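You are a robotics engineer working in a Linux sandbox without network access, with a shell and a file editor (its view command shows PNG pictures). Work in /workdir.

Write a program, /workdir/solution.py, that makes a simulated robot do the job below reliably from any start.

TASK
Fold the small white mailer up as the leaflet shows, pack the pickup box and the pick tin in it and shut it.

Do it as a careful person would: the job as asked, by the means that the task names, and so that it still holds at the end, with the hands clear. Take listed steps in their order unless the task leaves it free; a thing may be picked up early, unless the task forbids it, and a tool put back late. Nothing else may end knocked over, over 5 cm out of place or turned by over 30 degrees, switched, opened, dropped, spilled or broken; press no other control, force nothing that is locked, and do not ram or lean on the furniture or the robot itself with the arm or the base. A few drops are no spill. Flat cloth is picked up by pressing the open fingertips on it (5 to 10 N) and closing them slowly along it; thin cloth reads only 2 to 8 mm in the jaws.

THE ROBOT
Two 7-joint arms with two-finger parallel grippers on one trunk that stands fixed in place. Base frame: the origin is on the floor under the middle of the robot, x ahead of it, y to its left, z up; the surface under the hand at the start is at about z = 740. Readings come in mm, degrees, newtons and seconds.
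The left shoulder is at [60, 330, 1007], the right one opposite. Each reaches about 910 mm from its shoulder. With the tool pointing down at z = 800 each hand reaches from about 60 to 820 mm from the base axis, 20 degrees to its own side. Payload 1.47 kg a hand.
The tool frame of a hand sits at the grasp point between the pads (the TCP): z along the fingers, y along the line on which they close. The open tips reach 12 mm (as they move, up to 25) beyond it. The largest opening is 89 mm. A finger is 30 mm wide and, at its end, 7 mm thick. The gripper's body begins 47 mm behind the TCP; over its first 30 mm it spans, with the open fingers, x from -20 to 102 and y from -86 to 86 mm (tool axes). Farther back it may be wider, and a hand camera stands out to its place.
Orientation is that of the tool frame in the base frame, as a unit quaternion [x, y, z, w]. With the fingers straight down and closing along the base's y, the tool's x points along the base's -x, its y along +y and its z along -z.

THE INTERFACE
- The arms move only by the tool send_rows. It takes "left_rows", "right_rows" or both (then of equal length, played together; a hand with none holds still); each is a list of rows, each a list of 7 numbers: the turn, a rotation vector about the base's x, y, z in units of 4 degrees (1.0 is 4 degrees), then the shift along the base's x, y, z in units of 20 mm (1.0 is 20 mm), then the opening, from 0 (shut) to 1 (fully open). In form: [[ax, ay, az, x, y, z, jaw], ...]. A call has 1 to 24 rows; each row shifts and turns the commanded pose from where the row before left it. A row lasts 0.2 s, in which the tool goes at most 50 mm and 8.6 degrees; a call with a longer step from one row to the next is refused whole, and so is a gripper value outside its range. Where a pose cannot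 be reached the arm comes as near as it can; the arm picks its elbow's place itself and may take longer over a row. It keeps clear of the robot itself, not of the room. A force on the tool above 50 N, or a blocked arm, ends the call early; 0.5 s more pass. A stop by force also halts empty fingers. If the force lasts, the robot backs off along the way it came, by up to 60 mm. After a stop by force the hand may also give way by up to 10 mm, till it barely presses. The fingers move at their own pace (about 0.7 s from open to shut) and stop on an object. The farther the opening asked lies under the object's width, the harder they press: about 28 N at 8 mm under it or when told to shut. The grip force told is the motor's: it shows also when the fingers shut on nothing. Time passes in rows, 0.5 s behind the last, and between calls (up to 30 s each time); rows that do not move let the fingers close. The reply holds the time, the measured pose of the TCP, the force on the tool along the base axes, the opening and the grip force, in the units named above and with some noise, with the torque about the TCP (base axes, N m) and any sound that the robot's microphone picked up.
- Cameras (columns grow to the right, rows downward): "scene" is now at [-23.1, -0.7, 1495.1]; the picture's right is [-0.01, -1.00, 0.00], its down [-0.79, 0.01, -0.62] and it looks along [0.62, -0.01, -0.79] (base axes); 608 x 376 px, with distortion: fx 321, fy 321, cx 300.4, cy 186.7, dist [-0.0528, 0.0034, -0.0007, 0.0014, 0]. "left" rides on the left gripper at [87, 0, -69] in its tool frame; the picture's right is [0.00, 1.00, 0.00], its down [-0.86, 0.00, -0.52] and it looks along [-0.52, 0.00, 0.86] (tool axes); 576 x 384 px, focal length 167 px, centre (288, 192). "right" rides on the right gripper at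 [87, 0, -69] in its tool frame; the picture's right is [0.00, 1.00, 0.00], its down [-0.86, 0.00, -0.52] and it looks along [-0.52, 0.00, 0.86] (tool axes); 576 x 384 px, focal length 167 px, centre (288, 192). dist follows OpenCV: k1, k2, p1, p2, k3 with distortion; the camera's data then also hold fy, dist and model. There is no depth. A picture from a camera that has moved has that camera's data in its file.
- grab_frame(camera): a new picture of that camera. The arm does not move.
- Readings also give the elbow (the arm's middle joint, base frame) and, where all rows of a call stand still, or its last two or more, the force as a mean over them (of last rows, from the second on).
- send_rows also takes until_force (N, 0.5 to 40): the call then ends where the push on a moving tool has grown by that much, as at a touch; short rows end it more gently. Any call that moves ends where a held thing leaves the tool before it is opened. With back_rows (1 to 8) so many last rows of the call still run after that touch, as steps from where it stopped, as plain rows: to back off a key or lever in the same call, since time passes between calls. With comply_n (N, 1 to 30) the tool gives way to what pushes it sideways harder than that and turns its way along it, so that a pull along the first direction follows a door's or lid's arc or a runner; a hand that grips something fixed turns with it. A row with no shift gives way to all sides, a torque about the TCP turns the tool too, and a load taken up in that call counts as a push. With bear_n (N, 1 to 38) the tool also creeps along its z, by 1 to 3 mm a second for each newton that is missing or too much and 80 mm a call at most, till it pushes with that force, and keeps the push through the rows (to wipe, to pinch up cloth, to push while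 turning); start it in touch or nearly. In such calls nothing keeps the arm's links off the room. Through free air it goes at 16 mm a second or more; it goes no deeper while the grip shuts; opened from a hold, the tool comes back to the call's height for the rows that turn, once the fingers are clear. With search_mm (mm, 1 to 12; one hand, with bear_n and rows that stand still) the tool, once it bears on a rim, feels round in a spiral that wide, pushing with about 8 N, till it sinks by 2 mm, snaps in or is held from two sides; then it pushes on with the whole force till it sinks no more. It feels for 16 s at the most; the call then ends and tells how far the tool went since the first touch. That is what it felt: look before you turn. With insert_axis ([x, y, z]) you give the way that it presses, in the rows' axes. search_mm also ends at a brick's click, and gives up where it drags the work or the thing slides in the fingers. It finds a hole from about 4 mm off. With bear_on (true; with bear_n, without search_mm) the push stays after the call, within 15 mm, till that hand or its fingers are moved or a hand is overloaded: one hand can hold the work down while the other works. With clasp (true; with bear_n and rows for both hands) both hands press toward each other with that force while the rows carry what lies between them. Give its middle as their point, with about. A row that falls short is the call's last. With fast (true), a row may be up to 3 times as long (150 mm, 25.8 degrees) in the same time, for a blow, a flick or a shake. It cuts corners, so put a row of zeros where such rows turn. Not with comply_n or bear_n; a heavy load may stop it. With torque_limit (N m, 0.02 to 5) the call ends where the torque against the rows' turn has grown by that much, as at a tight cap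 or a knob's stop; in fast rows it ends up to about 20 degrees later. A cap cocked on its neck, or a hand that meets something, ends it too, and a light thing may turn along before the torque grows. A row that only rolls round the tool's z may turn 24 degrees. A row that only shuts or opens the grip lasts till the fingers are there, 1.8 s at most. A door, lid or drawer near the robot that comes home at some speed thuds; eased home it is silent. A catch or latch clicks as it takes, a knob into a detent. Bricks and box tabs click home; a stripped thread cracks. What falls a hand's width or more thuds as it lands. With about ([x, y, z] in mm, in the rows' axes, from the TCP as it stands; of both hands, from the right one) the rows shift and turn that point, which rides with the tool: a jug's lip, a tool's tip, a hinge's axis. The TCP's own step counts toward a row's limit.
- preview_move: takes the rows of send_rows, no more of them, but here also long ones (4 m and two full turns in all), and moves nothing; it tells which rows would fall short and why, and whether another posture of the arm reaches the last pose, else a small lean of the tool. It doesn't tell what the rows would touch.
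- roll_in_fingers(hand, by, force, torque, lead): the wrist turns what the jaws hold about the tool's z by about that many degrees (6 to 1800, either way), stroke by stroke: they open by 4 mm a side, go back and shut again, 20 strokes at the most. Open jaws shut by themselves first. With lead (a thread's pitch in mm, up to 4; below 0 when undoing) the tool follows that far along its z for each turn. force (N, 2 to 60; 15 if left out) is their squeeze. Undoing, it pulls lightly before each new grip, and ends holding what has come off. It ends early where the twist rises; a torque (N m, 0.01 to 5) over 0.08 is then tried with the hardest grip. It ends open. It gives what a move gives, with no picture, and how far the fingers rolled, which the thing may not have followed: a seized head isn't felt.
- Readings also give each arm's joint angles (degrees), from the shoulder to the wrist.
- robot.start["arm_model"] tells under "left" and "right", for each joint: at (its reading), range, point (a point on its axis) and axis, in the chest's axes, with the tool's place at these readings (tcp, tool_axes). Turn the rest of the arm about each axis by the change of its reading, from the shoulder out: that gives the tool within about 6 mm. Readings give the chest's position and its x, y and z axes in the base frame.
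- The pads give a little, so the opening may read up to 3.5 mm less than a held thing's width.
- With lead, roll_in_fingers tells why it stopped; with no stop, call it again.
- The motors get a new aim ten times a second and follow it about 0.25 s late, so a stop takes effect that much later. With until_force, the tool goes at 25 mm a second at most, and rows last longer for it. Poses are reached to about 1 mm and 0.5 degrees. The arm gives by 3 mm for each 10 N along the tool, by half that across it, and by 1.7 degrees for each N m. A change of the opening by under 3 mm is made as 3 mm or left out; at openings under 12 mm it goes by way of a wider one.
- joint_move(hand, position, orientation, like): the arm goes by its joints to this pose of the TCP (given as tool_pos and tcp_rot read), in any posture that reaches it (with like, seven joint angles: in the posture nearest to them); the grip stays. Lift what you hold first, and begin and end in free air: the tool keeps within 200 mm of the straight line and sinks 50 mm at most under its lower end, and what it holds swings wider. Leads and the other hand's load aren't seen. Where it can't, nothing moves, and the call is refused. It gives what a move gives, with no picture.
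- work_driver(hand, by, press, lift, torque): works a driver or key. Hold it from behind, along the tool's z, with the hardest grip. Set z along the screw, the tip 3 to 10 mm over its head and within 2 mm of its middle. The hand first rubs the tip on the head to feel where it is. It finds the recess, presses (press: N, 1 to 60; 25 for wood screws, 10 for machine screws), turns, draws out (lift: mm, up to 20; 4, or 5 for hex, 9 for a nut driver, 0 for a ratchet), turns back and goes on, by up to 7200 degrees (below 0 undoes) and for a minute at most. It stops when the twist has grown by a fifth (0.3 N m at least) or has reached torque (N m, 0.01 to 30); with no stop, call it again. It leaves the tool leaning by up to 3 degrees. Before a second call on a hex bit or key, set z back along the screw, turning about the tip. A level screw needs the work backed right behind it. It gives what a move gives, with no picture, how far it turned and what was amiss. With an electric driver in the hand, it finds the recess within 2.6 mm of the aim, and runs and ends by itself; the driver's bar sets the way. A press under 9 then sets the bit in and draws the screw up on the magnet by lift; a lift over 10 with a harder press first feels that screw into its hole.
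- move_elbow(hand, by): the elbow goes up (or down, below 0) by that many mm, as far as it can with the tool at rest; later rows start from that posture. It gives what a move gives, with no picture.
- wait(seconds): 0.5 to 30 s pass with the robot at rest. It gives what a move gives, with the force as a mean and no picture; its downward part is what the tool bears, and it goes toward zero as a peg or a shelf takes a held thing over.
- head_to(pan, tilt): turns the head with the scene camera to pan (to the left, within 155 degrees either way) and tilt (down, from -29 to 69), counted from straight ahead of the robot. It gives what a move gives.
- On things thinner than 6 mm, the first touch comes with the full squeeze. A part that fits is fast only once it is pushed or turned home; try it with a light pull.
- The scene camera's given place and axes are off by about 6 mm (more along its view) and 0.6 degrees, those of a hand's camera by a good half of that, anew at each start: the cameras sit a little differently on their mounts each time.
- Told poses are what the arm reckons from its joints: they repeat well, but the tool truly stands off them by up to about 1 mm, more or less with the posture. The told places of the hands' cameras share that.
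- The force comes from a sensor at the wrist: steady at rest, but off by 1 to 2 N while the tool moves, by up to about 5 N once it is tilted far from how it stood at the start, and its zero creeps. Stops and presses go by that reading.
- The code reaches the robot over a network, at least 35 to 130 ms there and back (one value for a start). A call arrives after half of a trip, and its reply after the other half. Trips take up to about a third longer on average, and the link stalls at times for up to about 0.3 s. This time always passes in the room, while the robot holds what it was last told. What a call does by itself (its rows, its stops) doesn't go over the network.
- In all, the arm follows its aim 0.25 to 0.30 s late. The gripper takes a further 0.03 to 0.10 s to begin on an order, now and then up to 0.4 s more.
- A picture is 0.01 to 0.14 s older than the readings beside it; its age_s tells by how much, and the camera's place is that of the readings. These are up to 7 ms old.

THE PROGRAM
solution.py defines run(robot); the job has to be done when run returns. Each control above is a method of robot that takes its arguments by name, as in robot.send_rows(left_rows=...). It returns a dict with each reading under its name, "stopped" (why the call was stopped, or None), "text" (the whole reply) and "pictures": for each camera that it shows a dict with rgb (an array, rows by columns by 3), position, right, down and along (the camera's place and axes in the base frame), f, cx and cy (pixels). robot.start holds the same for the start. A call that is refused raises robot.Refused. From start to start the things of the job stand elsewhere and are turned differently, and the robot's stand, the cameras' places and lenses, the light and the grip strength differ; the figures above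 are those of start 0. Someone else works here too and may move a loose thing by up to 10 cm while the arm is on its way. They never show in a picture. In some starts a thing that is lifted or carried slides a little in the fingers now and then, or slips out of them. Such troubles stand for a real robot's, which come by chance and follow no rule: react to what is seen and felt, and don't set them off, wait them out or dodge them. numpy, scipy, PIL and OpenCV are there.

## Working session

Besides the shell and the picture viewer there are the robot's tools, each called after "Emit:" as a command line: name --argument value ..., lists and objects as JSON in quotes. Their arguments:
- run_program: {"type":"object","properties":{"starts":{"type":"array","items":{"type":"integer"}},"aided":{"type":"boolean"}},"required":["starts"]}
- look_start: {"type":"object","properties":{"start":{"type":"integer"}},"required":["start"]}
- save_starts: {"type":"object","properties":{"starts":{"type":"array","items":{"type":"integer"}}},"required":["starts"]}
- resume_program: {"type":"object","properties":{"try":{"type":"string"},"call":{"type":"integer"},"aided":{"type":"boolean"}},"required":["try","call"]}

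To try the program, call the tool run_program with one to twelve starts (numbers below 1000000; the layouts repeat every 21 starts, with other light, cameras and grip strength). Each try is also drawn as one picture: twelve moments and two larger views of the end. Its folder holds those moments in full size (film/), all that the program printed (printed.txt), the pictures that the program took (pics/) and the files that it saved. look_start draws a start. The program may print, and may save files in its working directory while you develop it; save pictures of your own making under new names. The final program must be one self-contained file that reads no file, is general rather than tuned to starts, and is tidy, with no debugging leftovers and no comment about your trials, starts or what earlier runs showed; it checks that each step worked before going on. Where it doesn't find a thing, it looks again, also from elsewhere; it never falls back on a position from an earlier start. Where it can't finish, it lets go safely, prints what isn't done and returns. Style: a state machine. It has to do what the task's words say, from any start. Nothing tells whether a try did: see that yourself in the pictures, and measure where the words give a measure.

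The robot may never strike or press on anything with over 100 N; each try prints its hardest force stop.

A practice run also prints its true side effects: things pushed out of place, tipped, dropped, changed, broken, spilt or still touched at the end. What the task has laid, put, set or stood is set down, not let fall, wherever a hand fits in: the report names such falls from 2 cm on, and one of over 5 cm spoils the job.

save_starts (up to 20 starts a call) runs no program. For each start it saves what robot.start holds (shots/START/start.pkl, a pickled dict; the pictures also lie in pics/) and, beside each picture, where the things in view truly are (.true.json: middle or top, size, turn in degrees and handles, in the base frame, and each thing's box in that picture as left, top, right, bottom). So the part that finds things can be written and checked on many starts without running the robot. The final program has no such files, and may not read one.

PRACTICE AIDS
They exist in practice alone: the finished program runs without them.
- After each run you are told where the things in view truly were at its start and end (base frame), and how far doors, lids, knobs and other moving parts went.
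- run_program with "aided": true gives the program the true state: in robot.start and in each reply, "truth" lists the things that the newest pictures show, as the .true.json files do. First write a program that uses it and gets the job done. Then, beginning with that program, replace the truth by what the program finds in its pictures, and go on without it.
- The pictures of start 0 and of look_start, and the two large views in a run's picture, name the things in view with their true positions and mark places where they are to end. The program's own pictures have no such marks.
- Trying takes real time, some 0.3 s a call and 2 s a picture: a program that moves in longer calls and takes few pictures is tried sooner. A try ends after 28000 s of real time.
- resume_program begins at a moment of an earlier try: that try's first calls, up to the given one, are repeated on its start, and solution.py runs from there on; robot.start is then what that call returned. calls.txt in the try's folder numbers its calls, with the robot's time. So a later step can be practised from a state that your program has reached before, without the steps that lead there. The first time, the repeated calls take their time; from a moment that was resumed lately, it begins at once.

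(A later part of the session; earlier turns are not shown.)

```bash
cd /workdir && cat src/p1_base.py src/p2_arms.py
```

```text
"""Folds the small white mailer as its leaflet shows, packs the pickup box and the pick tin, and shuts it.

Lengths are in mm, angles in degrees, forces in N. Most moves are written in the mailer's frame: its origin
lies on the table under the middle of the base, u (x) points to the lid, v (y) to the left and z up;
w is the distance from the middle toward the side that is being worked on.
"""
import math
import re
from collections import Counter
from dataclasses import dataclass
from enum import Enum, auto
from typing import NamedTuple

import cv2
import numpy as np
from scipy.optimize import least_squares
from scipy.spatial.transform import Rotation

TABLE = 740.0
X, Y, Z = np.eye(3)
LEFT, RIGHT = 1, -1
HANDS = (LEFT, RIGHT)
NAME = {LEFT: "left", RIGHT: "right"}


class Setback(Exception):
    """A step did not work out."""


def require(condition, complaint):
    if not condition:
        raise Setback(complaint)


# ---------------------------------------------------------------- geometry

def vec(*values):
    return np.array(values, float)


def unit(v):
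    return np.asarray(v, float) / np.linalg.norm(v)


def sind(angle):
    return math.sin(math.radians(angle))


def cosd(angle):
    return math.cos(math.radians(angle))


def wrap(angle, period=360):
    return (angle + period / 2) % period - period / 2


def heading(angle):
    return vec(cosd(angle), sind(angle), 0)


def turn(axis, angle):
    return cv2.Rodrigues(unit(axis) * math.radians(angle))[0]


class Place(NamedTuple):
    """A frame that lies on the table."""
    x: float
    y: float
    yaw: float = 0.0

    @property
    def axes(self):
        return turn(Z, self.yaw)

    def to_base(self, points):
        return np.asarray(points, float) @ self.axes.T + vec(self.x, self.y, TABLE)

    def to_local(self, points):
        return (np.asarray(points, float) - vec(self.x, self.y, TABLE)) @ self.axes

    def toward(self, other, share):
        return Place(self.x + share * (other.x - self.x), self.y + share * (other.y - self.y),
                     self.yaw + share * wrap(other.yaw - self.yaw))

    def distance(self, other):
        return math.hypot(other.x - self.x, other.y - self.y)


# ---------------------------------------------------------------- the things

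CARD = 3.0
RIM = 62.0


def mailer_cut():
    """The blank's panels: name -> (parent, point on the crease, direction of the crease, outline when flat)."""
    def across(half):
        return half + [(u, -v) for u, v in reversed(half)]

    cut = {
        "base": (None, None, None, across([(-54, 88.2), (54, 88.2)])),
        "front": ("base", (-54, 0), Y, across([(-101.5, 0.1), (-104.5, 8), (-112.4, 11), (-112.4, 85), (-54, 85)])),
        "back": ("base", (54, 0), -Y, across([(54, 85), (113.2, 85)])),
        "lid": ("back", (113.2, 0), -Y, across([(113.2, 77.2), (218, 77.2)])),
        "flap": ("lid", (218, 0), -Y, across([(218, 72), (253.5, 72), (264.5, 65.5), (270, 54)])),
    }
    ear = [(56.5, 85), (110, 85), (109.5, 108), (95.3, 134.5), (56.5, 134.5)]
    wing = [(115, 77.2), (118, 87.5), (124, 98.5), (134, 109), (147, 119.5), (159, 126.5), (193, 126.5), (211, 77.2)]
    for s in HANDS:
        for name, parent, w, outline in (
                ("front ear", "front", 85, [(-u, v) for u, v in ear]),
                ("back ear", "back", 85, ear),
                ("wing", "lid", 77.2, wing),
                ("outer", "base", 88.2, [(-55.3, 88.2), (55.3, 88.2), (55.3, 147.5), (-55.3, 147.5)]),
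                ("top", ("outer", s), 147.2, [(-51.3, 147.2), (51.3, 147.2), (51.3, 154.1), (-51.3, 154.1)]),
                ("inner", ("top", s), 154.1, [(-51.8, 154.1), (51.8, 154.1), (47.8, 211), (-47.8, 211)])):
            cut[name, s] = (parent, (0, s * w), s * X, [(u, s * v) for u, v in outline])
    return cut


CUT = mailer_cut()


class Face(NamedTuple):
    """A flat face of a thing."""
    corners: np.ndarray
    normal: np.ndarray
    firm: bool = True  # Its edges are known well enough to measure the thing's place by.
    plain: bool = True  # It shows the thing's own tint, not the glow of the table.


def mailer_faces(folds, loose=()):
    """Both faces of each panel, with the creases bent by the angles in folds. Loose panels may stand otherwise."""
    poses, faces = {}, []
    for name, (parent, point, axis, outline) in CUT.items():
        rot, shift, firm = poses.get(parent, (np.eye(3), vec(0, 0, CARD / 2), True))
        if folds.get(name):
            bend, pivot = turn(axis, folds[name]), vec(*point, 0)
            rot, shift = rot @ bend, rot @ (pivot - bend @ pivot) + shift
        firm = firm and name not in loose
        poses[name] = rot, shift, firm
        middle = np.c_[outline, np.zeros(len(outline))] @ rot.T + shift
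        for normal in (rot[:, 2], -rot[:, 2]):
            plain = normal[2] > 0.5 or normal @ (middle.mean(0) - RIM / 2 * Z) < 0
            faces += [Face(middle + side * CARD / 2 * normal, normal, firm, plain) for side in ((1,) if plain else (1, -1))]
    return faces


def prism_faces(outline, bottom, top):
    low, high = (np.c_[outline, np.full(len(outline), z)] for z in (bottom, top))
    return [Face(high, Z)] + [Face(np.array([low[i - 1], low[i], high[i], high[i - 1]]),
                                   unit(np.cross(low[i] - low[i - 1], Z))) for i in range(len(low))]


@dataclass(eq=False)
class Item:
    """A thing to be packed. Its own x runs along the fingers' width, its y across the jaws."""
    name: str
    faces: list
    tint: tuple  # range of its warmth, see View
    mark: str  # the colour that nothing else has
    width: float
    radius: float
    yaws: tuple  # the turns in which it looks different


BOX = Item("pickup box", prism_faces([(46, 21), (-46, 21), (-46, -21), (46, -21)], 0, 19), (-9, -0.25), "teal",
           42, 50, tuple(range(-180, 0, 10)))
TIN = Item("pick tin", prism_faces([25 * heading(a)[:2] for a in range(0, 360, 15)], 8, 16), (0.2, 9), "orange",
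           50, 25, (0,))
CARD_TINT = (-9, -0.2)


# ---------------------------------------------------------------- moving

TIP = 24.0  # from the TCP to the ends of the shut fingers
OPEN = 89.0
JOINT_STIFFNESS = vec(430, 520, 800, 800, 400, 400, 400)  # N m / rad


class Way(NamedTuple):
    """A waypoint: where the ends of the shut fingers are, the tool's axes and the opening. None: as before."""
    tip: object = None
    rot: object = None
    jaw: float = None
    step: float = 40.0  # the longest row
    rows: int = 1  # the fewest rows

    def but(self, **changes):
        return self._replace(**changes)


def tool(along, camera):
    """Tool axes with the fingers along one direction and the camera's side toward another."""
    z = unit(along)
    x = unit(camera - z * np.dot(camera, z))
    return np.column_stack([x, np.cross(z, x), z])


def upright(camera, toward=X, lean=0):
    """Fingers down, with the wrist leaning toward a direction."""
    return turn(np.cross(Z, toward), lean) @ tool(-Z, camera)


def shortfall(jaw):
    """How far the finger ends draw back at this opening."""
    return 54.3 - math.sqrt(55 ** 2 - (jaw / 2 - 8.5) ** 2)


def jaws_at(point, rot, jaw, step=40.0):
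    """The waypoint that has the middle between the open finger ends at this point."""
    return Way(np.asarray(point, float) + shortfall(jaw) * rot[:, 2], rot, jaw, step)


def against(point, normal, rot, step=40.0):
    """The waypoint at which the shut fingers rest at this point on a face with this normal."""
    a, b = rot[:, 0] @ normal, rot[:, 1] @ normal
    offset = 15 * math.tanh(5 * a) * rot[:, 0] + 7 * math.tanh(5 * b) * rot[:, 1]
    return Way(point + offset + normal * (15 * abs(a) + 7 * abs(b) - offset @ normal), rot, 0, step)


class Chain:
    """The kinematics of one arm in the base frame."""

    def __init__(self, start, hand):
        model, origin, axes = start["arm_model"][NAME[hand]], start["chest position"], np.array(start["chest axes"])
        self.zero, self.range = np.array(model["at"]), np.array(model["range"])
        self.points, self.axes = np.array(model["point"]) @ axes + origin, np.array(model["axis"]) @ axes
        self.tcp = np.array(model["tcp"]) @ axes + origin
        self.rot = Rotation.from_matrix((np.array(model["tool_axes"]) @ axes).T).as_matrix()
        self.hand = hand

    def forward(self, joints):
        """The TCP, the tool's axes, and a point on each joint's axis and its direction."""
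        rot, shift, points, axes = np.eye(3), np.zeros(3), np.zeros((7, 3)), np.zeros((7, 3))
        for i in range(7):
            points[i], axes[i] = rot @ self.points[i] + shift, rot @ self.axes[i]
            bend = turn(axes[i], joints[i] - self.zero[i])
            rot, shift = bend @ rot, bend @ (shift - points[i]) + points[i]
        return rot @ self.tcp + shift, rot @ self.rot, points, axes

    def posture(self, tcp, rot):
        """Joint angles for this pose with the elbow up and the wrist unflipped."""
        camera = self.hand * math.degrees(math.atan2(rot[1, 0], rot[0, 0]))
        wanted = vec(0, 20, 15, 110, 0, 50, wrap(camera + 35) - 15)
        joints = wanted.copy()
        for k in range(60):
            at, axes_now, points, axes = self.forward(joints)
            error = np.r_[(tcp - at) / 300, cv2.Rodrigues(rot @ axes_now.T)[0].ravel()]
            jacobian = np.vstack([np.cross(axes, at - points).T / 300, axes.T])
            inverse = jacobian.T @ np.linalg.inv(jacobian @ jacobian.T + 1e-3 * np.eye(6))
            change = inverse @ error + (k < 45) * 0.3 * (np.eye(7) - inverse @ jacobian) @ np.radians(wanted - joints)
            joints += np.degrees(change * min(1, 0.4 / (np.abs(change).max() + 1e-9)))
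            joints = np.clip(joints, self.range[:, 0] + 2, self.range[:, 1] - 2)
        return joints


class Arms:
    """Moves both arms along waypoints that are given in a frame on the table."""

    def __init__(self, robot):
        self.robot, self.reply = robot, robot.start
        self.frame = Place(0, 0)
        self.chains = {hand: Chain(robot.start, hand) for hand in HANDS}
        self.ordered = {hand: self.measured(hand) for hand in HANDS}
        self.jaws = {hand: self.width(hand) for hand in HANDS}
        self.clicks = 0
        self.adrift = set()  # hands whose commanded pose is known only roughly, since they were stopped under load

    def reading(self, hand, name):
        return np.asarray(self.reply[f"{NAME[hand]}_{name}"], float)

    def measured(self, hand):
        return self.reading(hand, "tool_pos"), Rotation.from_quat(self.reading(hand, "tcp_rot")).as_matrix()

    def width(self, hand):
        return float(self.reading(hand, "width"))

    def force(self, hand):
        return self.reading(hand, "contact_force") @ self.frame.axes

    def local(self, tcp, rot):
        return self.frame.to_local(tcp + TIP * rot[:, 2]), self.frame.axes.T @ rot

    def in_base(self, way):
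        rot = self.frame.axes @ way.rot
        return self.frame.to_base(way.tip) - TIP * rot[:, 2], rot

    def aim(self, hand):
        """The waypoint that the hand was last sent to."""
        return Way(*self.local(*self.ordered[hand]), self.jaws[hand])

    def tip(self, hand):
        """Where the hand's finger ends are."""
        return self.local(*self.measured(hand))[0]

    def give(self, hand, force):
        """How far the arm gives way to this force on the finger ends."""
        tcp, rot, points, axes = self.chains[hand].forward(self.reading(hand, "joint angles"))
        jacobian = (np.cross(axes, tcp + TIP * rot[:, 2] - points) @ self.frame.axes).T / 1000
        return 1000 * (jacobian / JOINT_STIFFNESS) @ jacobian.T @ force

    def rows_for(self, routes):
        """Cuts the hands' routes into rows that keep step with each other."""
        now, rows = {hand: self.aim(hand) for hand in routes}, []
        for k in range(max(map(len, routes.values()))):
            legs, count = {}, 1
            for hand, route in routes.items():
                way, old = route[k] if k < len(route) else Way(), now[hand]
                new = Way(*(old[i] if way[i] is None else way[i] for i in range(3)))
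                shift, spin = np.asarray(new.tip, float) - old.tip, Rotation.from_matrix(new.rot @ old.rot.T)
                legs[hand], now[hand] = (old, shift, spin.as_rotvec(), new.jaw), new.but(tip=old.tip + shift)
                count = max(count, way.rows, math.ceil(np.linalg.norm(shift) / way.step - 1e-6),
                            math.ceil(math.degrees(spin.magnitude()) / 7 - 1e-6))
            rows += [{hand: Way(old.tip + shift * i / count, cv2.Rodrigues(spin * i / count)[0] @ old.rot, jaw)
                      for hand, (old, shift, spin, jaw) in legs.items()} for i in range(1, count + 1)]
        return rows

    def send(self, rows, **options):
        """Plays up to 24 rows. If they end early, gives the reason, the hand concerned and the rows played."""
        lists, poses = {}, [self.ordered]
        for row in rows:
            poses.append(poses[-1] | {hand: self.in_base(way) for hand, way in row.items()})
            for hand, way in row.items():
                (tcp, rot), (old_tcp, old_rot) = poses[-1][hand], poses[-2][hand]
                spin = np.degrees(Rotation.from_matrix(rot @ old_rot.T).as_rotvec())
                lists.setdefault(f"{NAME[hand]}_rows", []).append(
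                    np.r_[spin / 4, (tcp - old_tcp) / 20, np.clip(way.jaw / OPEN, 0, 1)].tolist())
        self.reply = self.robot.send_rows(**lists, **options)
        text = self.reply["text"]
        self.clicks += text.count("click")
        end = (re.search(r"stopped in row (?P<row>\d+) \((?P<hand>\w+) hand", text)
               or re.search(r"(?P<hand>\w+) hand out of reach.*?row (?P<row>\d+)", text))
        played = int(end["row"]) if end else len(rows)
        self.ordered = poses[played]
        self.jaws.update({hand: way.jaw for hand, way in rows[max(played - 1, 0)].items()})
        if not end and not self.reply["stopped"]:
            return None
        hand = RIGHT if end and end["hand"] == NAME[RIGHT] else LEFT
        if not self.reply["stopped"]:
            reason, halted = "reach", [hand]
        elif "as much as was asked" in text:
            reason, halted = "touch", list(rows[0])
        else:
            reason, halted = "loss" if "held thing" in text else "block", HANDS
        self.ordered.update({hand: self.measured(hand) for hand in halted})
        self.adrift.update(halted)
        return reason, hand, played

    def settle(self, hand):
        """In free air a hand stands where it was sent, which tells its commanded pose again."""
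        if hand in self.adrift:
            self.ordered[hand] = self.measured(hand)
            self.adrift.remove(hand)

    def move(self, routes, holding=False, **options):
        """Takes the hands along their routes (hand -> waypoints). True if until_force ended the move."""
        rows, jolts = self.rows_for(routes), 0
        while rows:
            before = {hand: self.aim(hand) for hand in HANDS}
            bearing = [hand for hand in HANDS if hand not in routes and np.linalg.norm(self.force(hand)) > 8]
            stop = self.send(rows[:24], **options)
            if not stop:
                rows = rows[24:]
                continue
            reason, hand, played = stop
            if reason == "touch":
                return True
            if reason == "reach":
                miss = np.linalg.norm(self.tip(hand) - rows[played - 1][hand].tip)
                require(miss < 25, f"the {NAME[hand]} hand cannot reach that far")
                rows = self.leading_to(rows[played:], {})
                continue
            # The move goes on after a jolt to the hand that holds the mailer down, or when loose card left the jaws.
            jolts += reason == "block"
            require(reason == "loss" or (jolts < 3 and hand in bearing), f"the {NAME[hand]} hand was blocked")
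            require(not holding or hand not in routes, "the thing slipped out of the fingers")
            rows = self.leading_to(rows[max(played - 1 - (reason == "block"), 0):],
                                   {hand: before[hand].but(step=4) for hand in HANDS if hand not in routes})
        for hand in routes:
            if np.linalg.norm(self.tip(hand) - self.aim(hand).tip) > 10 + 1.5 * np.linalg.norm(self.force(hand)):
                self.adrift.add(hand)
                raise Setback(f"the {NAME[hand]} hand fell short of its aim")
        return False

    def leading_to(self, rows, still):
        """These rows, behind those that take the hands at rest back to their places and the others to the first row."""
        if not rows:
            return []
        lead = self.rows_for({hand: [Way()] * len(still) + [way] for hand, way in rows[0].items()}
                             | {hand: [way] for hand, way in still.items()})
        return lead + [lead[-1] | row for row in rows[1:]]

    def go(self, hand, *ways, **options):
        return self.move({hand: ways}, **options)

    def shift(self, hand, by, step=40.0, **options):
        return self.go(hand, Way(self.aim(hand).tip + by, step=step), **options)

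    def unwound(self, hand):
        """The tool's axes after a roll that takes the last joint well away from its ends."""
        joints = self.reading(hand, "joint angles")
        axis = self.chains[hand].forward(joints)[3][6] @ self.frame.axes
        return turn(axis, np.clip(joints[6], -100, 100) - joints[6]) @ self.aim(hand).rot

    def repose(self, hand, way):
        """Takes a hand in free air to this waypoint, by its joints unless its posture is already about right."""
        tcp, rot = self.in_base(way)
        joints = self.chains[hand].posture(tcp, rot)
        if np.abs(joints - self.reading(hand, "joint angles")).max() > 35:
            self.reply = self.robot.joint_move(hand=NAME[hand], position=tcp.tolist(), like=joints.tolist(),
                                               orientation=Rotation.from_matrix(rot).as_quat().tolist())
            self.ordered[hand] = self.measured(hand) if self.reply["stopped"] else (tcp, rot)
            self.adrift.discard(hand)
            require(not self.reply["stopped"], "a hand was blocked")
        else:
            self.go(hand, way)

    def push(self, hand, force, zero, along=np.eye(3), enough=lambda: False):
        """Leans the fingers on what they touch until they exert this force, as far as it lies along these axes."""
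        size = np.linalg.norm(force)
        for _ in range(4):
            missing = along.T @ along @ (force + self.force(hand) - zero)
            if np.linalg.norm(missing) < max(1.2, 0.12 * size) or enough():
                break
            self.shift(hand, self.give(hand, missing * min(1, size / np.linalg.norm(missing))), step=4)
        return (zero - self.force(hand)) @ force / size

    def hold_down(self, hand, point, rot, force, sideways=(0, 0)):
        """Presses the shut fingers down on the card at this point."""
        tip = np.asarray(point, float) + (15 * abs(rot[2, 0]) + 1.5 * abs(rot[2, 1])) * Z
        self.go(hand, Way(tip + 22 * Z, rot, 0), Way(tip + 9 * Z, step=14))
        zero = self.force(hand)
        self.go(hand, Way(tip + 3 * Z), Way(tip - Z, step=2), Way(tip - self.give(hand, force * Z), step=6))
        require(self.push(hand, vec(*sideways, -force), zero) > force / 2 and abs(self.tip(hand)[2] - tip[2]) < 8,
                "the fingers did not come to bear on the mailer")
```

```bash
cd /workdir && cat src/p3_eyes.py src/p4_plan.py
```

```text
# ---------------------------------------------------------------- seeing

FRINGE = 0.4  # pixels by which a colour spreads beyond its edge


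class Chart:
    """A grid over the table's plane; rows run along x and columns along y."""

    def __init__(self, x_range, y_range, cell):
        self.low, self.cell = vec(x_range[0], y_range[0]), cell
        self.x, self.y = np.meshgrid(np.arange(*x_range, cell), np.arange(*y_range, cell), indexing="ij")
        self.points = np.stack([self.x, self.y, np.full(self.x.shape, TABLE)], -1)

    def cells(self, points):
        return ((np.asarray(points)[..., :2] - self.low) / self.cell)[..., ::-1]

    def cover(self, outlines):
        return painted(self.x.shape, [self.cells(outline) for outline in outlines])


def painted(shape, outlines):
    """A mask of the polygons, which are given as (column, row)."""
    mask = np.zeros(shape, np.uint8)
    for outline in outlines:
        cv2.fillPoly(mask, [np.round(np.clip(outline, -5000, 5000) * 16).astype(np.int32)], 1, shift=4)
    return mask


def grown(mask, cells):
    return cv2.dilate(mask, cv2.getStructuringElement(cv2.MORPH_ELLIPSE, (2 * cells + 1, 2 * cells + 1)))


def sampled(image, pixels, outside=np.nan):
    flat = np.asarray(pixels, np.float32).reshape(-1, pixels.shape[-2], 2)
    values = cv2.remap(image.astype(np.float32), flat, None, cv2.INTER_LINEAR, borderValue=outside)
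    return values.reshape(pixels.shape[:-1])


class View:
    """A picture. Its warmth is log(red / blue) less that of the wooden table: card is colder, the tin warmer."""

    def __init__(self, camera, picture, mounts, edge=None):
        self.camera, self.picture, self.mounts = camera, picture, mounts
        self.position = np.asarray(picture["position"], float)
        self.axes = Rotation.from_matrix([picture["right"], picture["down"], picture["along"]]).as_matrix()
        self.rgb = cv2.GaussianBlur(picture["rgb"].astype(np.float32), (0, 0), 0.6) + 2
        self.edge = edge or table_edge(self)
        table = self.project(Chart((self.edge + 15, self.edge + 290), (-450, 450), 6).points)
        self.warmth, self.green = np.log(self.rgb[..., 0] / self.rgb[..., 2]), np.log(self.rgb[..., 1] / self.rgb[..., 0])
        warmth, green, red = (sampled(image, table) for image in (self.warmth, self.green, self.rgb[..., 0]))
        require(np.isfinite(warmth).sum() > 100, "the table is out of the camera's view")
        lit = red > 0.6 * np.nanpercentile(red, 80)
        wood = lit & (np.abs(warmth - np.percentile(warmth[lit], 80)) < 0.12)
        self.warmth -= np.median(warmth[wood])
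        self.green -= np.median(green[wood])
        self.brightness = self.rgb.max(-1) / np.median(red[wood])
        self.dark = (self.brightness < 0.27) & (self.green < 0.55)

    def project(self, points, mount=None):
        """Pixels of points in the base frame; mount tells how the camera sits off its told pose."""
        mount = self.mounts[self.camera] if mount is None else mount
        local = (points - self.position) @ (cv2.Rodrigues(np.radians(mount[3:]))[0] @ self.axes).T + mount[:3]
        depth = np.maximum(local[..., 2], 1)
        x, y = local[..., 0] / depth, local[..., 1] / depth
        lens = self.picture
        if lens.get("dist") is not None:
            k1, k2, p1, p2, k3 = lens["dist"]
            r = np.minimum(x * x + y * y, 3)
            scale = 1 + r * (k1 + r * (k2 + r * k3))
            x, y = (x * scale + 2 * p1 * x * y + p2 * (r + 2 * x * x),
                    y * scale + p1 * (r + 2 * y * y) + 2 * p2 * x * y)
        return np.stack([lens["cx"] - 0.5 + lens["f"] * x, lens["cy"] - 0.5 + lens.get("fy", lens["f"]) * y], -1)

    def tinted(self, tint):
        return (self.warmth > tint[0]) & (self.warmth < tint[1]) & ~self.dark

    def wooden(self):
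        return self.tinted((-0.16, 0.25))

    def marked(self, mark):
        """The pixels in the colour that tells an item from all else on the table."""
        if mark == "teal":
            return (self.green > 0.3) & ~self.dark
        return (self.green < -0.08) & (self.brightness > 0.5)

    def shows_on_card(self, mark, region):
        """Whether a mark is there in a region of white card, on which colours look paler."""
        green = self.green[(region > 0) & ~self.dark]
        return len(green) > 200 and np.mean((green - np.median(green)) * (1 if mark == "teal" else -1) > 0.15) > 0.04

    def spot(self, item, near, span):
        """Where an item lies within span (x, y) of near, and the match. Its shape in the picture depends on its place."""
        for reach in (span, (30, 30)):
            near = self.search(item.faces, item.tint, near, reach, item.yaws, 2.5, item.mark)[0]
        yaws = near.yaw + np.linspace(-8, 8, 9) if len(item.yaws) > 1 else item.yaws
        return self.search(item.faces, item.tint, near, (5, 5), yaws, 2.5 if self.camera == "scene" else 1, item.mark)

    def covering(self, outline):
        """The pixels within a polygon in the base frame, as far as it lies before the camera."""
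        points = np.vstack([np.linspace(a, b, 30) for a, b in zip(outline, np.roll(outline, -1, 0))])
        ahead = points[(points - self.position) @ self.axes[2] > 15]
        return painted(self.dark.shape, [self.project(ahead)] if len(ahead) else [])

    def facing(self, faces, place):
        eye = place.to_local(self.position)
        return sorted((face for face in faces if (eye - face.corners[0]) @ face.normal > 0),
                      key=lambda face: -np.linalg.norm(eye - face.corners.mean(0)))

    def silhouette(self, faces, place):
        return painted(self.dark.shape, [self.project(place.to_base(face.corners)) for face in faces])

    def outline(self, faces, place):
        """Points on the firm edges where the thing's tint ends, and the normals in the picture that point out of it."""
        points, ahead, plain, mask = [], [], [], np.zeros(self.dark.shape)
        for face in self.facing(faces, place):
            mask[self.silhouette([face], place) > 0] = 1 if face.plain else -1
            for a, b in zip(face.corners, np.roll(face.corners, 1, 0)) if face.firm else ():
                count = max(1, round(np.linalg.norm(b - a) / 5))
                points += [a + (b - a) * (k + 0.5) / count for k in range(count)]
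                ahead += [unit(b - a)] * count
                plain += [face.plain] * count
        points = np.array(points)
        pixels = self.project(place.to_base(points))
        along = self.project(place.to_base(points + ahead)) - pixels
        normals = along[:, ::-1] * (1, -1) / (np.linalg.norm(along, axis=1, keepdims=True) + 1e-9)
        plus, minus = (sampled(mask, pixels[:, None] + normals[:, None] * k * vec(2, 3.5, 5)[:, None]) for k in (1, -1))
        outward, inward = ((inside[:, 0] > 0.8) & np.where(plain, np.abs(outside).max(1) < 0.2, outside[:, 0] < -0.8)
                           for inside, outside in ((minus, plus), (plus, minus)))
        keep = outward | inward
        return points[keep], (normals * np.where(outward, 1, -1)[:, None])[keep]

    def edges(self, pixels, normals, tint, span):
        """How far out along each normal the tint gives way to the table: nan where it doesn't, inf where hidden."""
        offsets = np.arange(-span - 2, span + 2.01, 0.5)
        probes = pixels[:, None] + normals[:, None] * offsets[:, None]
        sign = 1 if tint[1] < 0 else -1
        warmth = sampled(self.warmth, probes) * sign
        rise = np.nan_to_num(warmth[:, 6:-2] - warmth[:, 2:-6])
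        rise[~(np.abs(warmth[:, 8:]) < 0.2)] = 0
        best = np.argmax(rise - 0.06 * np.abs(offsets[4:-4]) / span, 1)
        found = np.full(len(pixels), np.nan)
        for i in np.flatnonzero(rise[np.arange(len(best)), best] > 0.12):
            slope = np.diff(warmth[i, best[i]:best[i] + 9])
            if np.isfinite(slope).all():
                found[i] = np.average(offsets[best[i]:best[i] + 8] + 0.25, weights=np.maximum(slope, 0) ** 2) - FRINGE
        near = probes[:, np.abs(offsets) <= 3]
        found[~(sampled(self.dark, near).max(1) < 0.3)] = np.inf
        return found

    def search(self, faces, tint, near, span, yaws, cell=5, mark=None):
        """Where, within span (x, y) of near, a patch of that tint has the thing's shape, and the match (1 at best)."""
        size = max(np.abs(face.corners).max() for face in faces) * 1.2 + 40
        low, high = np.subtract(near[:2], span), np.add(near[:2], span)
        chart = Chart((low[0] - size, high[0] + size), (low[1] - size, high[1] + size), cell)
        stencil = Chart((near.x - size, near.x + size), (near.y - size, near.y + size), cell)
        pixels = self.project(chart.points)
        marked = self.marked(mark) if mark else np.zeros_like(self.dark)
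        patch, table, colour = (sampled(mask, pixels, 0) for mask in (self.tinted(tint) | marked, self.wooden() & ~marked, marked))

        def share(image, mask):
            return cv2.matchTemplate(np.float32(image), np.float32(mask / mask.sum()), cv2.TM_CCORR)

        best = (-1, near)
        for yaw in yaws:
            place = Place(near.x, near.y, yaw)
            shape = stencil.cover([self.shadow(place.to_base(face.corners)) for face in faces])
            match = share(patch, shape & grown(1 - shape, 6)) * share(table, grown(shape, 4) - shape)
            if mark:
                match *= np.minimum(share(colour * (chart.x > self.edge), shape) / 0.15, 1)
            _, score, _, (column, row) = cv2.minMaxLoc(match)
            best = max(best, (score, Place(low[0] + row * cell, low[1] + column * cell, yaw)))
        return best[1], best[0]

    def shadow(self, points):
        """Where the rays through these points meet the table."""
        drop = np.maximum(self.position[2] - points[:, 2:], 20)
        return self.position + (points - self.position) * (self.position[2] - TABLE) / drop


def fit(views, faces, tint, place, calibrate=False):
    """Lays the thing's outline on the edges in the views; gives its place and the share of the outline found there.

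    With calibrate the cameras' mounts are fitted too, and kept if the outline is found.
    """
    mounts = dict(views[0].mounts)
    free = sorted({view.camera for view in views}) if calibrate else []
    spread = np.array([[6, 6, 6, 0.6, 0.6, 0.6] if camera == "scene" else [4, 4, 4, 0.4, 0.4, 0.4]
                       for camera in free]).ravel()
    guess = np.r_[place, np.zeros(len(spread))]

    def unpack(values):
        return Place(*values[:3]), mounts | {camera: values[3 + 6 * i:9 + 6 * i] for i, camera in enumerate(free)}

    def misfit(values, marks):
        at, fitted = unpack(values)
        errors = [((view.project(at.to_base(points), fitted[view.camera]) - pixels) * normals).sum(1)
                  for view, points, pixels, normals in marks]
        return np.concatenate(errors + [values[3:] / spread * 0.5, (values[:3] - place) * 0.01])

    outlines = [view.outline(faces, place) for view in views]
    for span in (12, 8, 4, 3, 2):
        at, fitted = unpack(guess)
        marks, visible = [], 0
        for view, (points, normals) in zip(views, outlines):
            if len(points):
                pixels = view.project(at.to_base(points), fitted[view.camera])
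                found = view.edges(pixels, normals, tint, span / 2 + 1 if view.camera == "scene" else span)
                good = np.isfinite(found)
                marks.append((view, points[good], (pixels + normals * np.nan_to_num(found, posinf=0)[:, None])[good],
                              normals[good]))
                visible += np.sum(~np.isinf(found))
        if sum(len(mark[1]) for mark in marks) < 12:
            return place, 0.0
        guess = least_squares(misfit, guess, loss="cauchy", f_scale=span / 4, args=(marks,), max_nfev=15).x
    share = np.sum(np.abs(misfit(guess, marks)[:-3 - len(spread)]) < 1.3) / visible
    at, fitted = unpack(guess)
    if calibrate and share > 0.6:
        views[0].mounts.update(fitted)
    return at, share


def table_edge(view):
    """The x of the table's front edge, where the bright top begins."""
    chart = Chart((250, 620), (-350, 350), 2)
    red = sampled(view.rgb[..., 0], view.project(chart.points))
    return chart.x[2 + np.argmax(np.nanmedian(red[4:] - red[:-4], 1)), 0]


# ---------------------------------------------------------------- where to work

def rectangle(u0, u1, v0, v1):
    return np.array([(u0, v0, 0), (u1, v0, 0), (u1, v1, 0), (u0, v1, 0)], float)


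# The room that the mailer and the fingers take on the table, and that the hands take above it.
SIDE_WALLS = rectangle(-56, 56, -213, 213)
BLANK = [SIDE_WALLS, rectangle(-113, 212, -130, 130), rectangle(212, 270, -72, 72)]
ROOM_TURNED = BLANK + [rectangle(270, 345, -25, 25), rectangle(-170, -112, -70, 50), rectangle(-100, 100, -160, 160)]
ROOM_SQUARE = [SIDE_WALLS, rectangle(-125, 190, -200, 200), rectangle(-22, 22, -250, 250)]
AIR_TURNED = [rectangle(270, 380, -40, 60), rectangle(-120, -30, 100, 180), rectangle(-330, -112, -70, 60)]
AIR_SQUARE = [rectangle(-60, 125, -340, 340)]

TURNED_YAW = -80  # With the lid pointing to the right, its far edge is within reach.
SHOULDERS = {hand: vec(60, 330 * hand) for hand in HANDS}


class Slide(NamedTuple):
    """A move of the flat blank with a finger in each of two opposite inner corners of its outline."""
    start: Place
    end: Place
    corners: dict


class Layout:
    """The table with what stands on it, and the places chosen for the work."""

    def __init__(self, view, edge, blank, items):
        self.edge, self.blank = edge, blank
        self.chart = Chart((edge + 15, edge + 520), (-680, 680), 4)
        wood = sampled(view.wooden(), view.project(self.chart.points), 0) > 0.5
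        known = self.chart.cover([blank.to_base(outline) for outline in BLANK] + [
            view.shadow(place.to_base(face.corners)) for item, place in items.items() for face in item.faces])
        self.taken = cv2.morphologyEx(np.uint8(~wood & (grown(known, 4) == 0)), cv2.MORPH_OPEN, np.ones((4, 4)))
        self.free = cv2.distanceTransform(1 - self.taken, cv2.DIST_L2, 5) * self.chart.cell
        self.turned, self.square = min(self.choices(), key=lambda places: self.cost(*places, items))

    def choices(self):
        turned_x, square_x = (float(np.clip(500, self.edge + least, self.edge + most))
                              for least, most in ((78, 115), (60, 140)))
        square_ys = (0,) if square_x < 490 else (-20, 0, 20)
        for y in range(-60, 121, 15):
            if y < 0 or np.linalg.norm((turned_x, y) - SHOULDERS[RIGHT]) < 610:
                yield from ((Place(turned_x, y, TURNED_YAW), Place(square_x, square_y)) for square_y in square_ys)

    def cost(self, turned, square, items):
        room = self.room(self.blank, turned, square)
        air = self.swept(AIR_TURNED, turned) | self.swept(AIR_SQUARE, square)
        crowding = np.maximum(20 - self.free[(room | air) > 0], 0).sum() / 20
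        in_way = sum(self.overlaps(room, item, place) for item, place in items.items())
        return crowding + 12 * in_way + 0.15 * abs(square.y) + 0.05 * abs(turned.y - 30)

    def swept(self, outlines, start, end=None):
        places = [start.toward(end, share) for share in np.linspace(0, 1, 12)] if end else [start]
        return self.chart.cover([place.to_base(outline) for place in places for outline in outlines])

    def room(self, flat, turned, square):
        """The room needed from now on; flat and turned are None once the mailer has left these places."""
        room = self.swept(ROOM_SQUARE, square)
        if turned:
            room |= self.swept(ROOM_TURNED, turned) | self.swept([SIDE_WALLS], turned, square)
        if flat:
            room |= self.swept(BLANK, flat, turned)
        return room

    def footprint(self, item, place):
        return self.chart.cover([place.to_base(item.faces[0].corners)])

    def overlaps(self, room, item, place):
        return bool((grown(self.footprint(item, place), 1) & room).any())

    def spot_for(self, item, place, hand, room):
        """The nearest place for an item that is clear of this room and leaves space for the hand."""
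        clear = cv2.distanceTransform(1 - room, cv2.DIST_L2, 5) * self.chart.cell
        x, y = self.chart.x, self.chart.y
        good = ((clear > item.radius + 20) & (self.free > item.radius + 45) & (x > self.edge + 70)
                & (np.hypot(x - SHOULDERS[hand][0], y - SHOULDERS[hand][1]) < 660) & (hand * y > 0))
        require(good.any(), f"there is no room for the {item.name}")
        nearest = np.argmin(np.where(good, np.hypot(x - place.x, y - place.y), np.inf))
        return Place(x.flat[nearest], y.flat[nearest], place.yaw)

    def strain(self, slide):
        """By how much a slide comes too near to the limits of the table or the arms."""
        places = [slide.start.toward(slide.end, share) for share in np.linspace(0, 1, 7)]
        paths = {hand: np.array([place.to_base(slide.corners[hand])[:2] for place in places]) for hand in HANDS}
        worst = max(paths[RIGHT][:, 1] - paths[LEFT][:, 1] - 10)
        for hand, path in paths.items():
            # A finger may slide off the table's edge, but would catch on it on the way back.
            catching = np.minimum(self.edge + 8 - path[:-1, 0], 5 * (path[-1, 0] - path[:-1, 0]))
            worst = max(worst, *catching, *(np.linalg.norm(path - SHOULDERS[hand], axis=1) - 700))
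        return worst

    def best_slide(self, start, end):
        slides = [Slide(start, end, {hand: hand * vec(u, v, 0) for hand in HANDS})
                  for v in (140, -140) for u in (-71, 71)]
        return min(slides, key=self.strain)

    def next_slide(self, start):
        """A slide to the turned place, or to a place on the way if no pair of corners serves all along."""
        direct = self.best_slide(start, self.turned)
        if self.strain(direct) <= 0:
            return direct
        stops = [Place(self.edge + x, start.toward(self.turned, 0.5).y, start.toward(self.turned, share).yaw)
                 for x in range(110, 201, 15) for share in (0, 0.25, 0.5, 0.75, 1)]

        def worst(slide):
            return max(self.strain(slide), self.strain(self.best_slide(slide.end, self.turned)))

        first = min((self.best_slide(start, stop) for stop in stops), key=worst)
        return first if worst(first) < self.strain(direct) - 5 else direct
```

```bash
cd /workdir && sed -n 1,400p src/p5_job.py
```

```text
# ---------------------------------------------------------------- hand poses at the mailer

def behind(point, out, lean, jaw=0, depth=0, step=12):
    """Pushing toward the base from the direction out, the wrist leaning away from it.

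    The point is on the front edge of the shut fingers, or on the far pad of the open ones, depth above its end.
    """
    rot = upright(Y if out[0] else X, out, lean)
    across = np.sign(rot[:, 1] @ out) * (-jaw / 2 if jaw else 6.5)
    return jaws_at(np.asarray(point, float) + across * rot[:, 1] + depth * rot[:, 2], rot, jaw, step)


def on_end_wall(end, v, angle, lean, out=1.5, step=12):
    """Pushing near the top of the back or front wall as it stands at this angle."""
    up, outward = vec(end * cosd(angle), 0, sind(angle)), vec(end * sind(angle), 0, -cosd(angle))
    radius = np.interp(angle, (100, 140), (50, 52))
    return behind(vec(end * 54, v, 1.5) + radius * up + out * outward, end * X, lean, step=step)


def on_ear(side, end, angle, step=15):
    """Pushing an ear as it stands at this angle; the wrist leans clear of the lid and of the other hand."""
    if end > 0:
        swing, lean = np.interp(angle, (0, 30, 60, 90, 120), (0, 10, 30, 60, 85)), np.interp(angle, (30, 120), (35, 28))
    else:
        swing, lean = np.interp(angle, (60, 150), (0, -50)), np.interp(angle, (60, 150), (20, 25))
    along, normal = vec(-end * sind(angle), side * cosd(angle), 0), vec(end * cosd(angle), side * sind(angle), 0)
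    rot = upright(side * Y, vec(-sind(swing), side * cosd(swing), 0), lean)
    return against(vec(end * 56, side * 85, 24) + 36 * along + 1.5 * normal, normal, rot, step)


def at_side_wall(side, w, z, lean=0, step=15):
    """The inner edge of the shut finger ends at (w, z), the wrist leaning outward."""
    rot = upright(-side * Y, side * Y, lean)
    return Way(vec(0, side * w, z) - 15 * rot[:, 0], rot, 0, step)


def astride(side, inner, z, outer, lean=0, step=8):
    """The jaws across a side wall: the inner pad's end at (inner, z), the outer one's at w = outer."""
    jaw = (outer - inner) / cosd(lean)
    middle = vec(0, side * (inner + outer) / 2, z - jaw / 2 * sind(lean))
    return jaws_at(middle, upright(-X, side * Y, lean), jaw, step)


def lid_axes(tilt):
    """Along the lid from its hinge, and out of its inner face. The lid is shut at a tilt of 0 and upright at 90."""
    return vec(-cosd(tilt), 0, sind(tilt)), vec(-sind(tilt), 0, -cosd(tilt))


def on_lid(tilt, along, v=0, depth=0):
    up, inward = lid_axes(tilt)
    return vec(54.6, v, 60.7) + along * up + depth * inward


def on_flap(tilt, fold, along, clear=0):
    """A point on the flap's outer face, or clear of it."""
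    ahead, inward = lid_axes(tilt - fold)
    return on_lid(tilt, 104.8) + along * ahead - (1.5 + clear) * inward


def beside_lid(side, tilt, w, depth, jaw, swing=0, step=15):
    """Reaching in from the side with the jaws across the lid; the front pad ends at w, depth before the lid.

    The wrist is swung round to the front by swing.
    """
    up, inward = lid_axes(tilt)
    wrist, front = cosd(swing) * side * Y + sind(swing) * inward, cosd(swing) * inward - sind(swing) * side * Y
    rot = tool(-wrist * cosd(18) - up * sind(18), up)
    return jaws_at(on_lid(tilt, 55, side * w, depth) - jaw / 2 * front, rot, jaw, step)


def spanning(rear, front, step):
    """The left hand from above, with the ends of its two pads at these points."""
    return jaws_at((rear + front) / 2, tool(np.cross(Y, rear - front), -Y), np.linalg.norm(rear - front), step)


def over_crease(tilt, fold):
    """One pad on the lid and one on the flap, which keeps the flap folded as the lid comes down."""
    return spanning(on_lid(tilt, np.interp(tilt, (70, 92), (78, 91)), 0, -1.5), on_flap(tilt, fold, 33), 12)


def backward(slope):
    return vec(cosd(slope), 0, -sind(slope))


# ---------------------------------------------------------------- the job

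class State(Enum):
    SURVEY = auto()
    TURN_BLANK = auto()
    LIFT_LID = auto()
    BACK_WALL = auto()
    LIFT_FRONT = auto()
    FRONT_WALL = auto()
    SQUARE_UP = auto()
    RIGHT_EARS = auto()
    LEFT_EARS = auto()
    LEFT_WALL = auto()
    RIGHT_WALL = auto()
    PACK_BOX = auto()
    PACK_TIN = auto()
    WINGS = auto()
    SHUT_LID = auto()
    DONE = auto()


class Job:
    """The state machine. Each step looks, acts, checks the result and names the next state, or raises Setback."""

    ATTEMPTS = 4
    PASSES = 12  # A state also repeats after moving an item aside, and for each further slide of the blank.

    def __init__(self, robot):
        self.robot, self.arms = robot, Arms(robot)
        self.mounts = {camera: np.zeros(6) for camera in ("scene", "left", "right")}
        self.edge = self.layout = self.mailer = None
        self.folds, self.loose, self.items = {}, set(), {}
        self.state, self.setbacks = State.SURVEY, Counter()

    def run(self):
        passes = Counter()
        while self.state is not State.DONE:
            passes[self.state] += 1
            if self.setbacks[self.state] >= self.ATTEMPTS or passes[self.state] > self.PASSES:
                print("Not done:", ", ".join(s.name for s in State if self.state.value <= s.value < State.DONE.value))
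                return
            try:
                self.state = self.step()
            except (Setback, self.robot.Refused) as trouble:
                print(f"{self.state.name}: {trouble}")
                self.setbacks[self.state] += 1
                self.let_go()
        print("The mailer is folded, packed and shut.")

    def step(self):
        return {
            State.SURVEY: self.survey,
            State.TURN_BLANK: self.turn_blank,
            State.LIFT_LID: self.lift_lid,
            State.BACK_WALL: self.back_wall,
            State.LIFT_FRONT: self.lift_front,
            State.FRONT_WALL: self.front_wall,
            State.SQUARE_UP: self.square_up,
            State.RIGHT_EARS: lambda: self.ears(RIGHT, State.LEFT_EARS),
            State.LEFT_EARS: lambda: self.ears(LEFT, State.LEFT_WALL),
            State.LEFT_WALL: self.left_wall,
            State.RIGHT_WALL: self.right_wall,
            State.PACK_BOX: self.pack_box,
            State.PACK_TIN: self.pack_tin,
            State.WINGS: self.wings,
            State.SHUT_LID: self.shut_lid,
        }[self.state]()

    # ---- looking

    def view(self, camera):
        return View(camera, self.robot.grab_frame(camera=camera)["pictures"][camera], self.mounts, self.edge)

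    def locate(self, *hands):
        """Measures where the mailer is with these hands' cameras, and works in its frame from now on."""
        for hand in hands:
            self.arms.settle(hand)
        faces = mailer_faces(self.folds, self.loose)
        views = [self.view(NAME[hand]) for hand in hands]
        place, share = fit(views, faces, CARD_TINT, self.mailer)
        if share < 0.6:
            views.append(self.view("scene"))
            yaws = self.mailer.yaw + np.arange(-48, 49, 6)
            guesses = [view.search(faces, CARD_TINT, self.mailer, (140, 140), yaws)[0] for view in views]
            place, share = max([(place, share)] + [fit(views, faces, CARD_TINT, guess) for guess in guesses],
                               key=lambda result: result[1])
            require(share > 0.45, "the mailer is not to be seen")
        self.mailer = self.arms.frame = place
        return views

    def confirm(self, *hands):
        """Looks once more from close by; the mailer has to be about where it was."""
        before = self.mailer
        self.locate(*hands)
        require(self.mailer.distance(before) < 15 and abs(wrap(self.mailer.yaw - before.yaw)) < 6, "the mailer has moved")

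    def bare(self, views, otherwise):
        """Whether the table shows where the mailer would, if its creases stood otherwise."""
        table = rectangle(self.edge + 8, self.edge + 330, -420, 420) + TABLE * Z
        wood = total = 0
        for view in views:
            region = view.silhouette(mailer_faces(self.folds | otherwise), self.mailer) & view.covering(table)
            region = (region > grown(view.silhouette(mailer_faces(self.folds), self.mailer), 3)) & ~view.dark
            wood, total = wood + np.sum(region & view.wooden()), total + np.sum(region)
        return total < 30 or wood / total > 0.6

    def find(self, item, views):
        """Where the item lies on the table, by the first of these views that shows it, or None."""
        near, span = (self.items[item], (130, 130)) if self.items[item] else (Place(self.edge + 200, 0), (200, 600))
        for view in views:
            place, match = view.spot(item, near, span)
            if match > (0.25 if view.camera == "scene" else 0.4):
                return place
        return None

    # ---- hands

    def park(self, hand, camera=90):
        """Takes a hand up and aside, into a good posture. Its camera's heading: 0 ahead, 90 outward, -90 inward."""
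        arms = self.arms
        arms.frame = Place(min(self.mailer.x - 50, self.edge + 90), self.mailer.y)
        tip, spot = arms.aim(hand).tip, vec(0, hand * 270, 250)
        arms.go(hand, Way(vec(tip[0], tip[1], max(tip[2], 130))), Way(spot, arms.unwound(hand)))
        arms.settle(hand)
        arms.repose(hand, Way(spot, upright(heading(hand * camera))))
        arms.frame = self.mailer

    def let_go(self):
        """Opens the jaws and draws each hand back along its fingers, last the one that holds the mailer down."""
        arms = self.arms

        def draw_back(hand):
            tip, rot = arms.local(*arms.measured(hand))
            jaw = np.clip(arms.width(hand) + 12, 70 * (tip[2] > 90), OPEN)
            arms.go(hand, Way(tip, rot, jaw, rows=3), Way(tip - (tip[2] < 200) * 90 * rot[:, 2], step=15))

        hands = sorted(HANDS, key=lambda hand: arms.force(hand)[2])
        for action in (draw_back, lambda hand: self.mailer and self.park(hand, 0)):
            for hand in hands:
                try:
                    action(hand)
                except (Setback, self.robot.Refused) as trouble:
                    print(f"While letting go: {trouble}")

    def pinch(self, hand, what):
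        self.arms.go(hand, Way(jaw=0, rows=3))
        require(1.5 < self.arms.width(hand) < 6, f"the {what} is not in the jaws")

    def crease(self, hand, end, v, first, last):
        """Bends an end wall far over, so that it springs back to about upright."""
        arms = self.arms
        zero = arms.force(hand)
        arms.go(hand, *(on_end_wall(end, v, angle, 42) for angle in first),
                *(on_end_wall(end, v, angle, lean) for angle, lean in ((120, 40), (140, 33), (155, 28))))
        for angle in last:
            if np.linalg.norm(arms.force(hand) - zero) < 27:
                arms.go(hand, on_end_wall(end, v, angle, 25, step=5))
        resisted = np.linalg.norm(arms.force(hand) - zero) > 4
        arms.go(hand, *(on_end_wall(end, v, angle, lean, 4, 20) for angle, lean in ((150, 30), (120, 40), (90, 42))),
                behind((end * 115, v, 45), end * X, 42, step=20))
        require(resisted, "the wall was not under the finger")

    def steady(self, hand):
        """One hand holds the base down, leaning out of the other's way."""
        rot = upright(hand * Y, hand * Y, 20)
        self.arms.go(hand, Way((-10, hand * 60, 120), rot, 0))
        self.arms.hold_down(hand, (0, hand * 30, CARD), rot, 22)

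    @staticmethod
    def lookout(hand):
        return Way((0, hand * 150, 150), upright(hand * Y), 0)

    # ---- finding things and making room

    def survey(self):
        arms = self.arms
        arms.frame = Place(0, 0)
        for hand in HANDS:
            arms.repose(hand, Way((340, hand * 500, 250), upright(hand * Y)))
        self.robot.head_to(pan=(0, 15, -15)[self.setbacks[State.SURVEY] % 3], tilt=54)
        self.edge = None
        scene = self.view("scene")
        self.edge, faces = scene.edge, mailer_faces({})
        place, score = scene.search(faces, CARD_TINT, Place(self.edge + 180, 0), (200, 320), range(-180, 180, 6))
        require(score > 0.5, "the mailer is not to be seen")
        place = fit([scene], faces, CARD_TINT, place)[0]

        # Two views by each hand tell both where the blank is and how the cameras sit on their mounts.
        views, arms.frame = [scene], Place(min(place.x, self.edge + 150, 580), place.y)
        for cameras in ({hand: hand * Y for hand in HANDS}, {hand: X for hand in HANDS}):
            arms.move({hand: [Way((0, hand * 140, 170), upright(cameras[hand]), 0), Way(rows=2)] for hand in HANDS})
            views += [self.view(NAME[hand]) for hand in HANDS]
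        self.mailer, share = fit(views, faces, CARD_TINT, place, calibrate=True)
        require(share > 0.8, "the pictures of the mailer do not agree")
        self.edge = table_edge(scene)
        self.items = dict.fromkeys((BOX, TIN))
        self.items = {item: self.find(item, views) for item in self.items}
        require(all(self.items.values()), "the pickup box or the pick tin is not to be seen")
        self.layout = Layout(scene, self.edge, self.mailer, self.items)
        return State.TURN_BLANK

    def make_room(self, views):
        """Moves aside an item that lies where the mailer or the fingers are going to be; tells whether it did."""
        flat = self.mailer if self.state is State.TURN_BLANK else None
        turned = self.layout.turned if self.state.value <= State.SQUARE_UP.value else None
        room = self.layout.room(flat, turned, self.layout.square if turned else self.mailer)
        for item in self.items:
            self.items[item] = self.find(item, views) or self.items[item]
            if not self.items[item]:
                self.look_around_for(item)
                return True
        for item, place in self.items.items():
            if self.layout.overlaps(room, item, place):
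                others = sum(self.layout.footprint(other, at) for other, at in self.items.items() if other is not item)
                hand = self.pick(item)
                spot = self.layout.spot_for(item, self.arms.frame, hand, room | others)
                self.arms.go(hand, Way((0, 0, 20), step=10), holding=True)
                self.arms.frame = spot
                self.arms.go(hand, Way((0, 0, 20), step=20), holding=True)
                self.set_down(hand, item, (0, 0, 0))
                self.items[item] = spot
                self.park(hand)
                return True
        return False

    def pick(self, item):
        """Grips an item where it lies, in whose frame the arms are then; gives the hand that holds it."""
        arms = self.arms
        if not self.items[item]:
            self.look_around_for(item)
        hand = LEFT if self.items[item].y > self.mailer.y else RIGHT

        def gripped_at(place, camera):
            return Place(place.x, place.y, camera + (item is BOX) * wrap(place.yaw - camera, 180))

        grip = gripped_at(self.items[item], hand * (-105 if item is BOX else -135))
        self.park(-hand)
        self.park(hand, hand * grip.yaw)
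        jaw, heights = item.width + 26, [110, 38]
        for _ in range(6):
            arms.frame = grip
            arms.go(hand, jaws_at((0, 0, heights[0]), upright(X), jaw), Way(rows=2))
            seen = self.find(item, [self.view(NAME[hand])])
            if seen or heights[0] > 100:
                self.items[item] = seen
                require(seen, f"the {item.name} is no longer there")
            heights = heights[1:] if seen and seen.distance(grip) < 25 else [110, 38]
            grip = gripped_at(self.items[item], grip.yaw)
            if not heights:
                break
        require(not heights, f"the {item.name} does not stay put")
        arms.frame = grip
        require(not arms.go(hand, jaws_at((0, 0, 26), upright(X), jaw), jaws_at((0, 0, 7), upright(X), jaw, 5),
                            until_force=6), f"a finger came down on the {item.name}")
        arms.go(hand, jaws_at((0, 0, 7), upright(X), item.width).but(jaw=0), Way(rows=2))
        require(abs(arms.width(hand) - item.width) < 4, f"the {item.name} is not squarely in the jaws")
        return hand

    def look_around_for(self, item):
        """Searches the whole table, with the hands out of the head's view and then with the hands' cameras."""
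        arms = self.arms
        for hand in HANDS:
            self.park(hand)
        arms.frame = Place(0, 0)
        arms.move({hand: [Way((340, hand * 500, 250))] for hand in HANDS})
        self.items[item] = self.find(item, [self.view("scene")])
        for y in (380, 220):
            if not self.items[item]:
                arms.move({hand: [Way((self.edge + 60, hand * y, 250), upright(X), OPEN)] for hand in HANDS})
                self.items[item] = self.find(item, [self.view(NAME[hand]) for hand in HANDS])
        require(self.items[item], f"the {item.name} is not to be seen")

    def set_down(self, hand, item, point):
        """Lowers the held item until it stands at this point, and lets go of it."""
        arms, rot = self.arms, self.arms.aim(hand).rot
        low = jaws_at(np.add(point, (0, 0, 4)), rot, item.width, 5).but(jaw=0)
        arms.go(hand, low, holding=True, until_force=4)
        require(arms.tip(hand)[2] < low.tip[2] + 14, f"the {item.name} came down on something")
        tip = arms.tip(hand)
        arms.go(hand, Way(tip, jaw=item.width + 8), Way(rows=2), Way(tip + 38 * Z, step=15))

    # ---- the end walls

    def turn_blank(self):
        arms = self.arms
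        if self.make_room(self.locate(*HANDS)):
            return self.state
        slide = self.layout.next_slide(self.mailer)
        middle = slide.start.toward(slide.end, 0.5).yaw
        rots = {hand: upright(X if abs(wrap(hand * middle + 10)) < 90 else -X) for hand in HANDS}
        for hand in HANDS:
            self.park(hand, hand * (self.mailer.yaw + 180 * (rots[hand][0, 0] < 0)))

        def fingers(spread, z, step=40):
            return {hand: Way(corner + spread * np.sign(corner) + z * Z, rots[hand], 0, step)
                    for hand, corner in slide.corners.items()}

        def move(*stations):
            arms.move({hand: [station[hand] for station in stations] for hand in HANDS})

        move(fingers(10, 150), fingers(10, 70))
        self.confirm(*HANDS)
        move(fingers(10, 9), fingers(10, 3, 6), fingers(10, -1.5, 1.5), fingers(-1, -1.5, 8))
        grip, route = fingers(-1, -1.5), [self.mailer.toward(slide.end, share) for share in np.linspace(0, 1, 15)[1:]]
        move(*({hand: self.carried(grip[hand], place) for hand in HANDS} for place in route))
        self.mailer = arms.frame = route[-1]
        move(fingers(5, 0), fingers(10, 70), fingers(10, 150))
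        self.locate(*HANDS)
        require(self.mailer.distance(slide.end) < 12 and abs(wrap(self.mailer.yaw - slide.end.yaw)) < 5,
                "the mailer did not follow the fingers")
        return State.LIFT_LID if slide.end is self.layout.turned else self.state

    def carried(self, way, place):
        """Where a waypoint on the mailer gets to when the mailer moves to this place."""
        return Way(self.mailer.to_local(place.to_base(way.tip)), turn(Z, place.yaw - self.mailer.yaw) @ way.rot)
```

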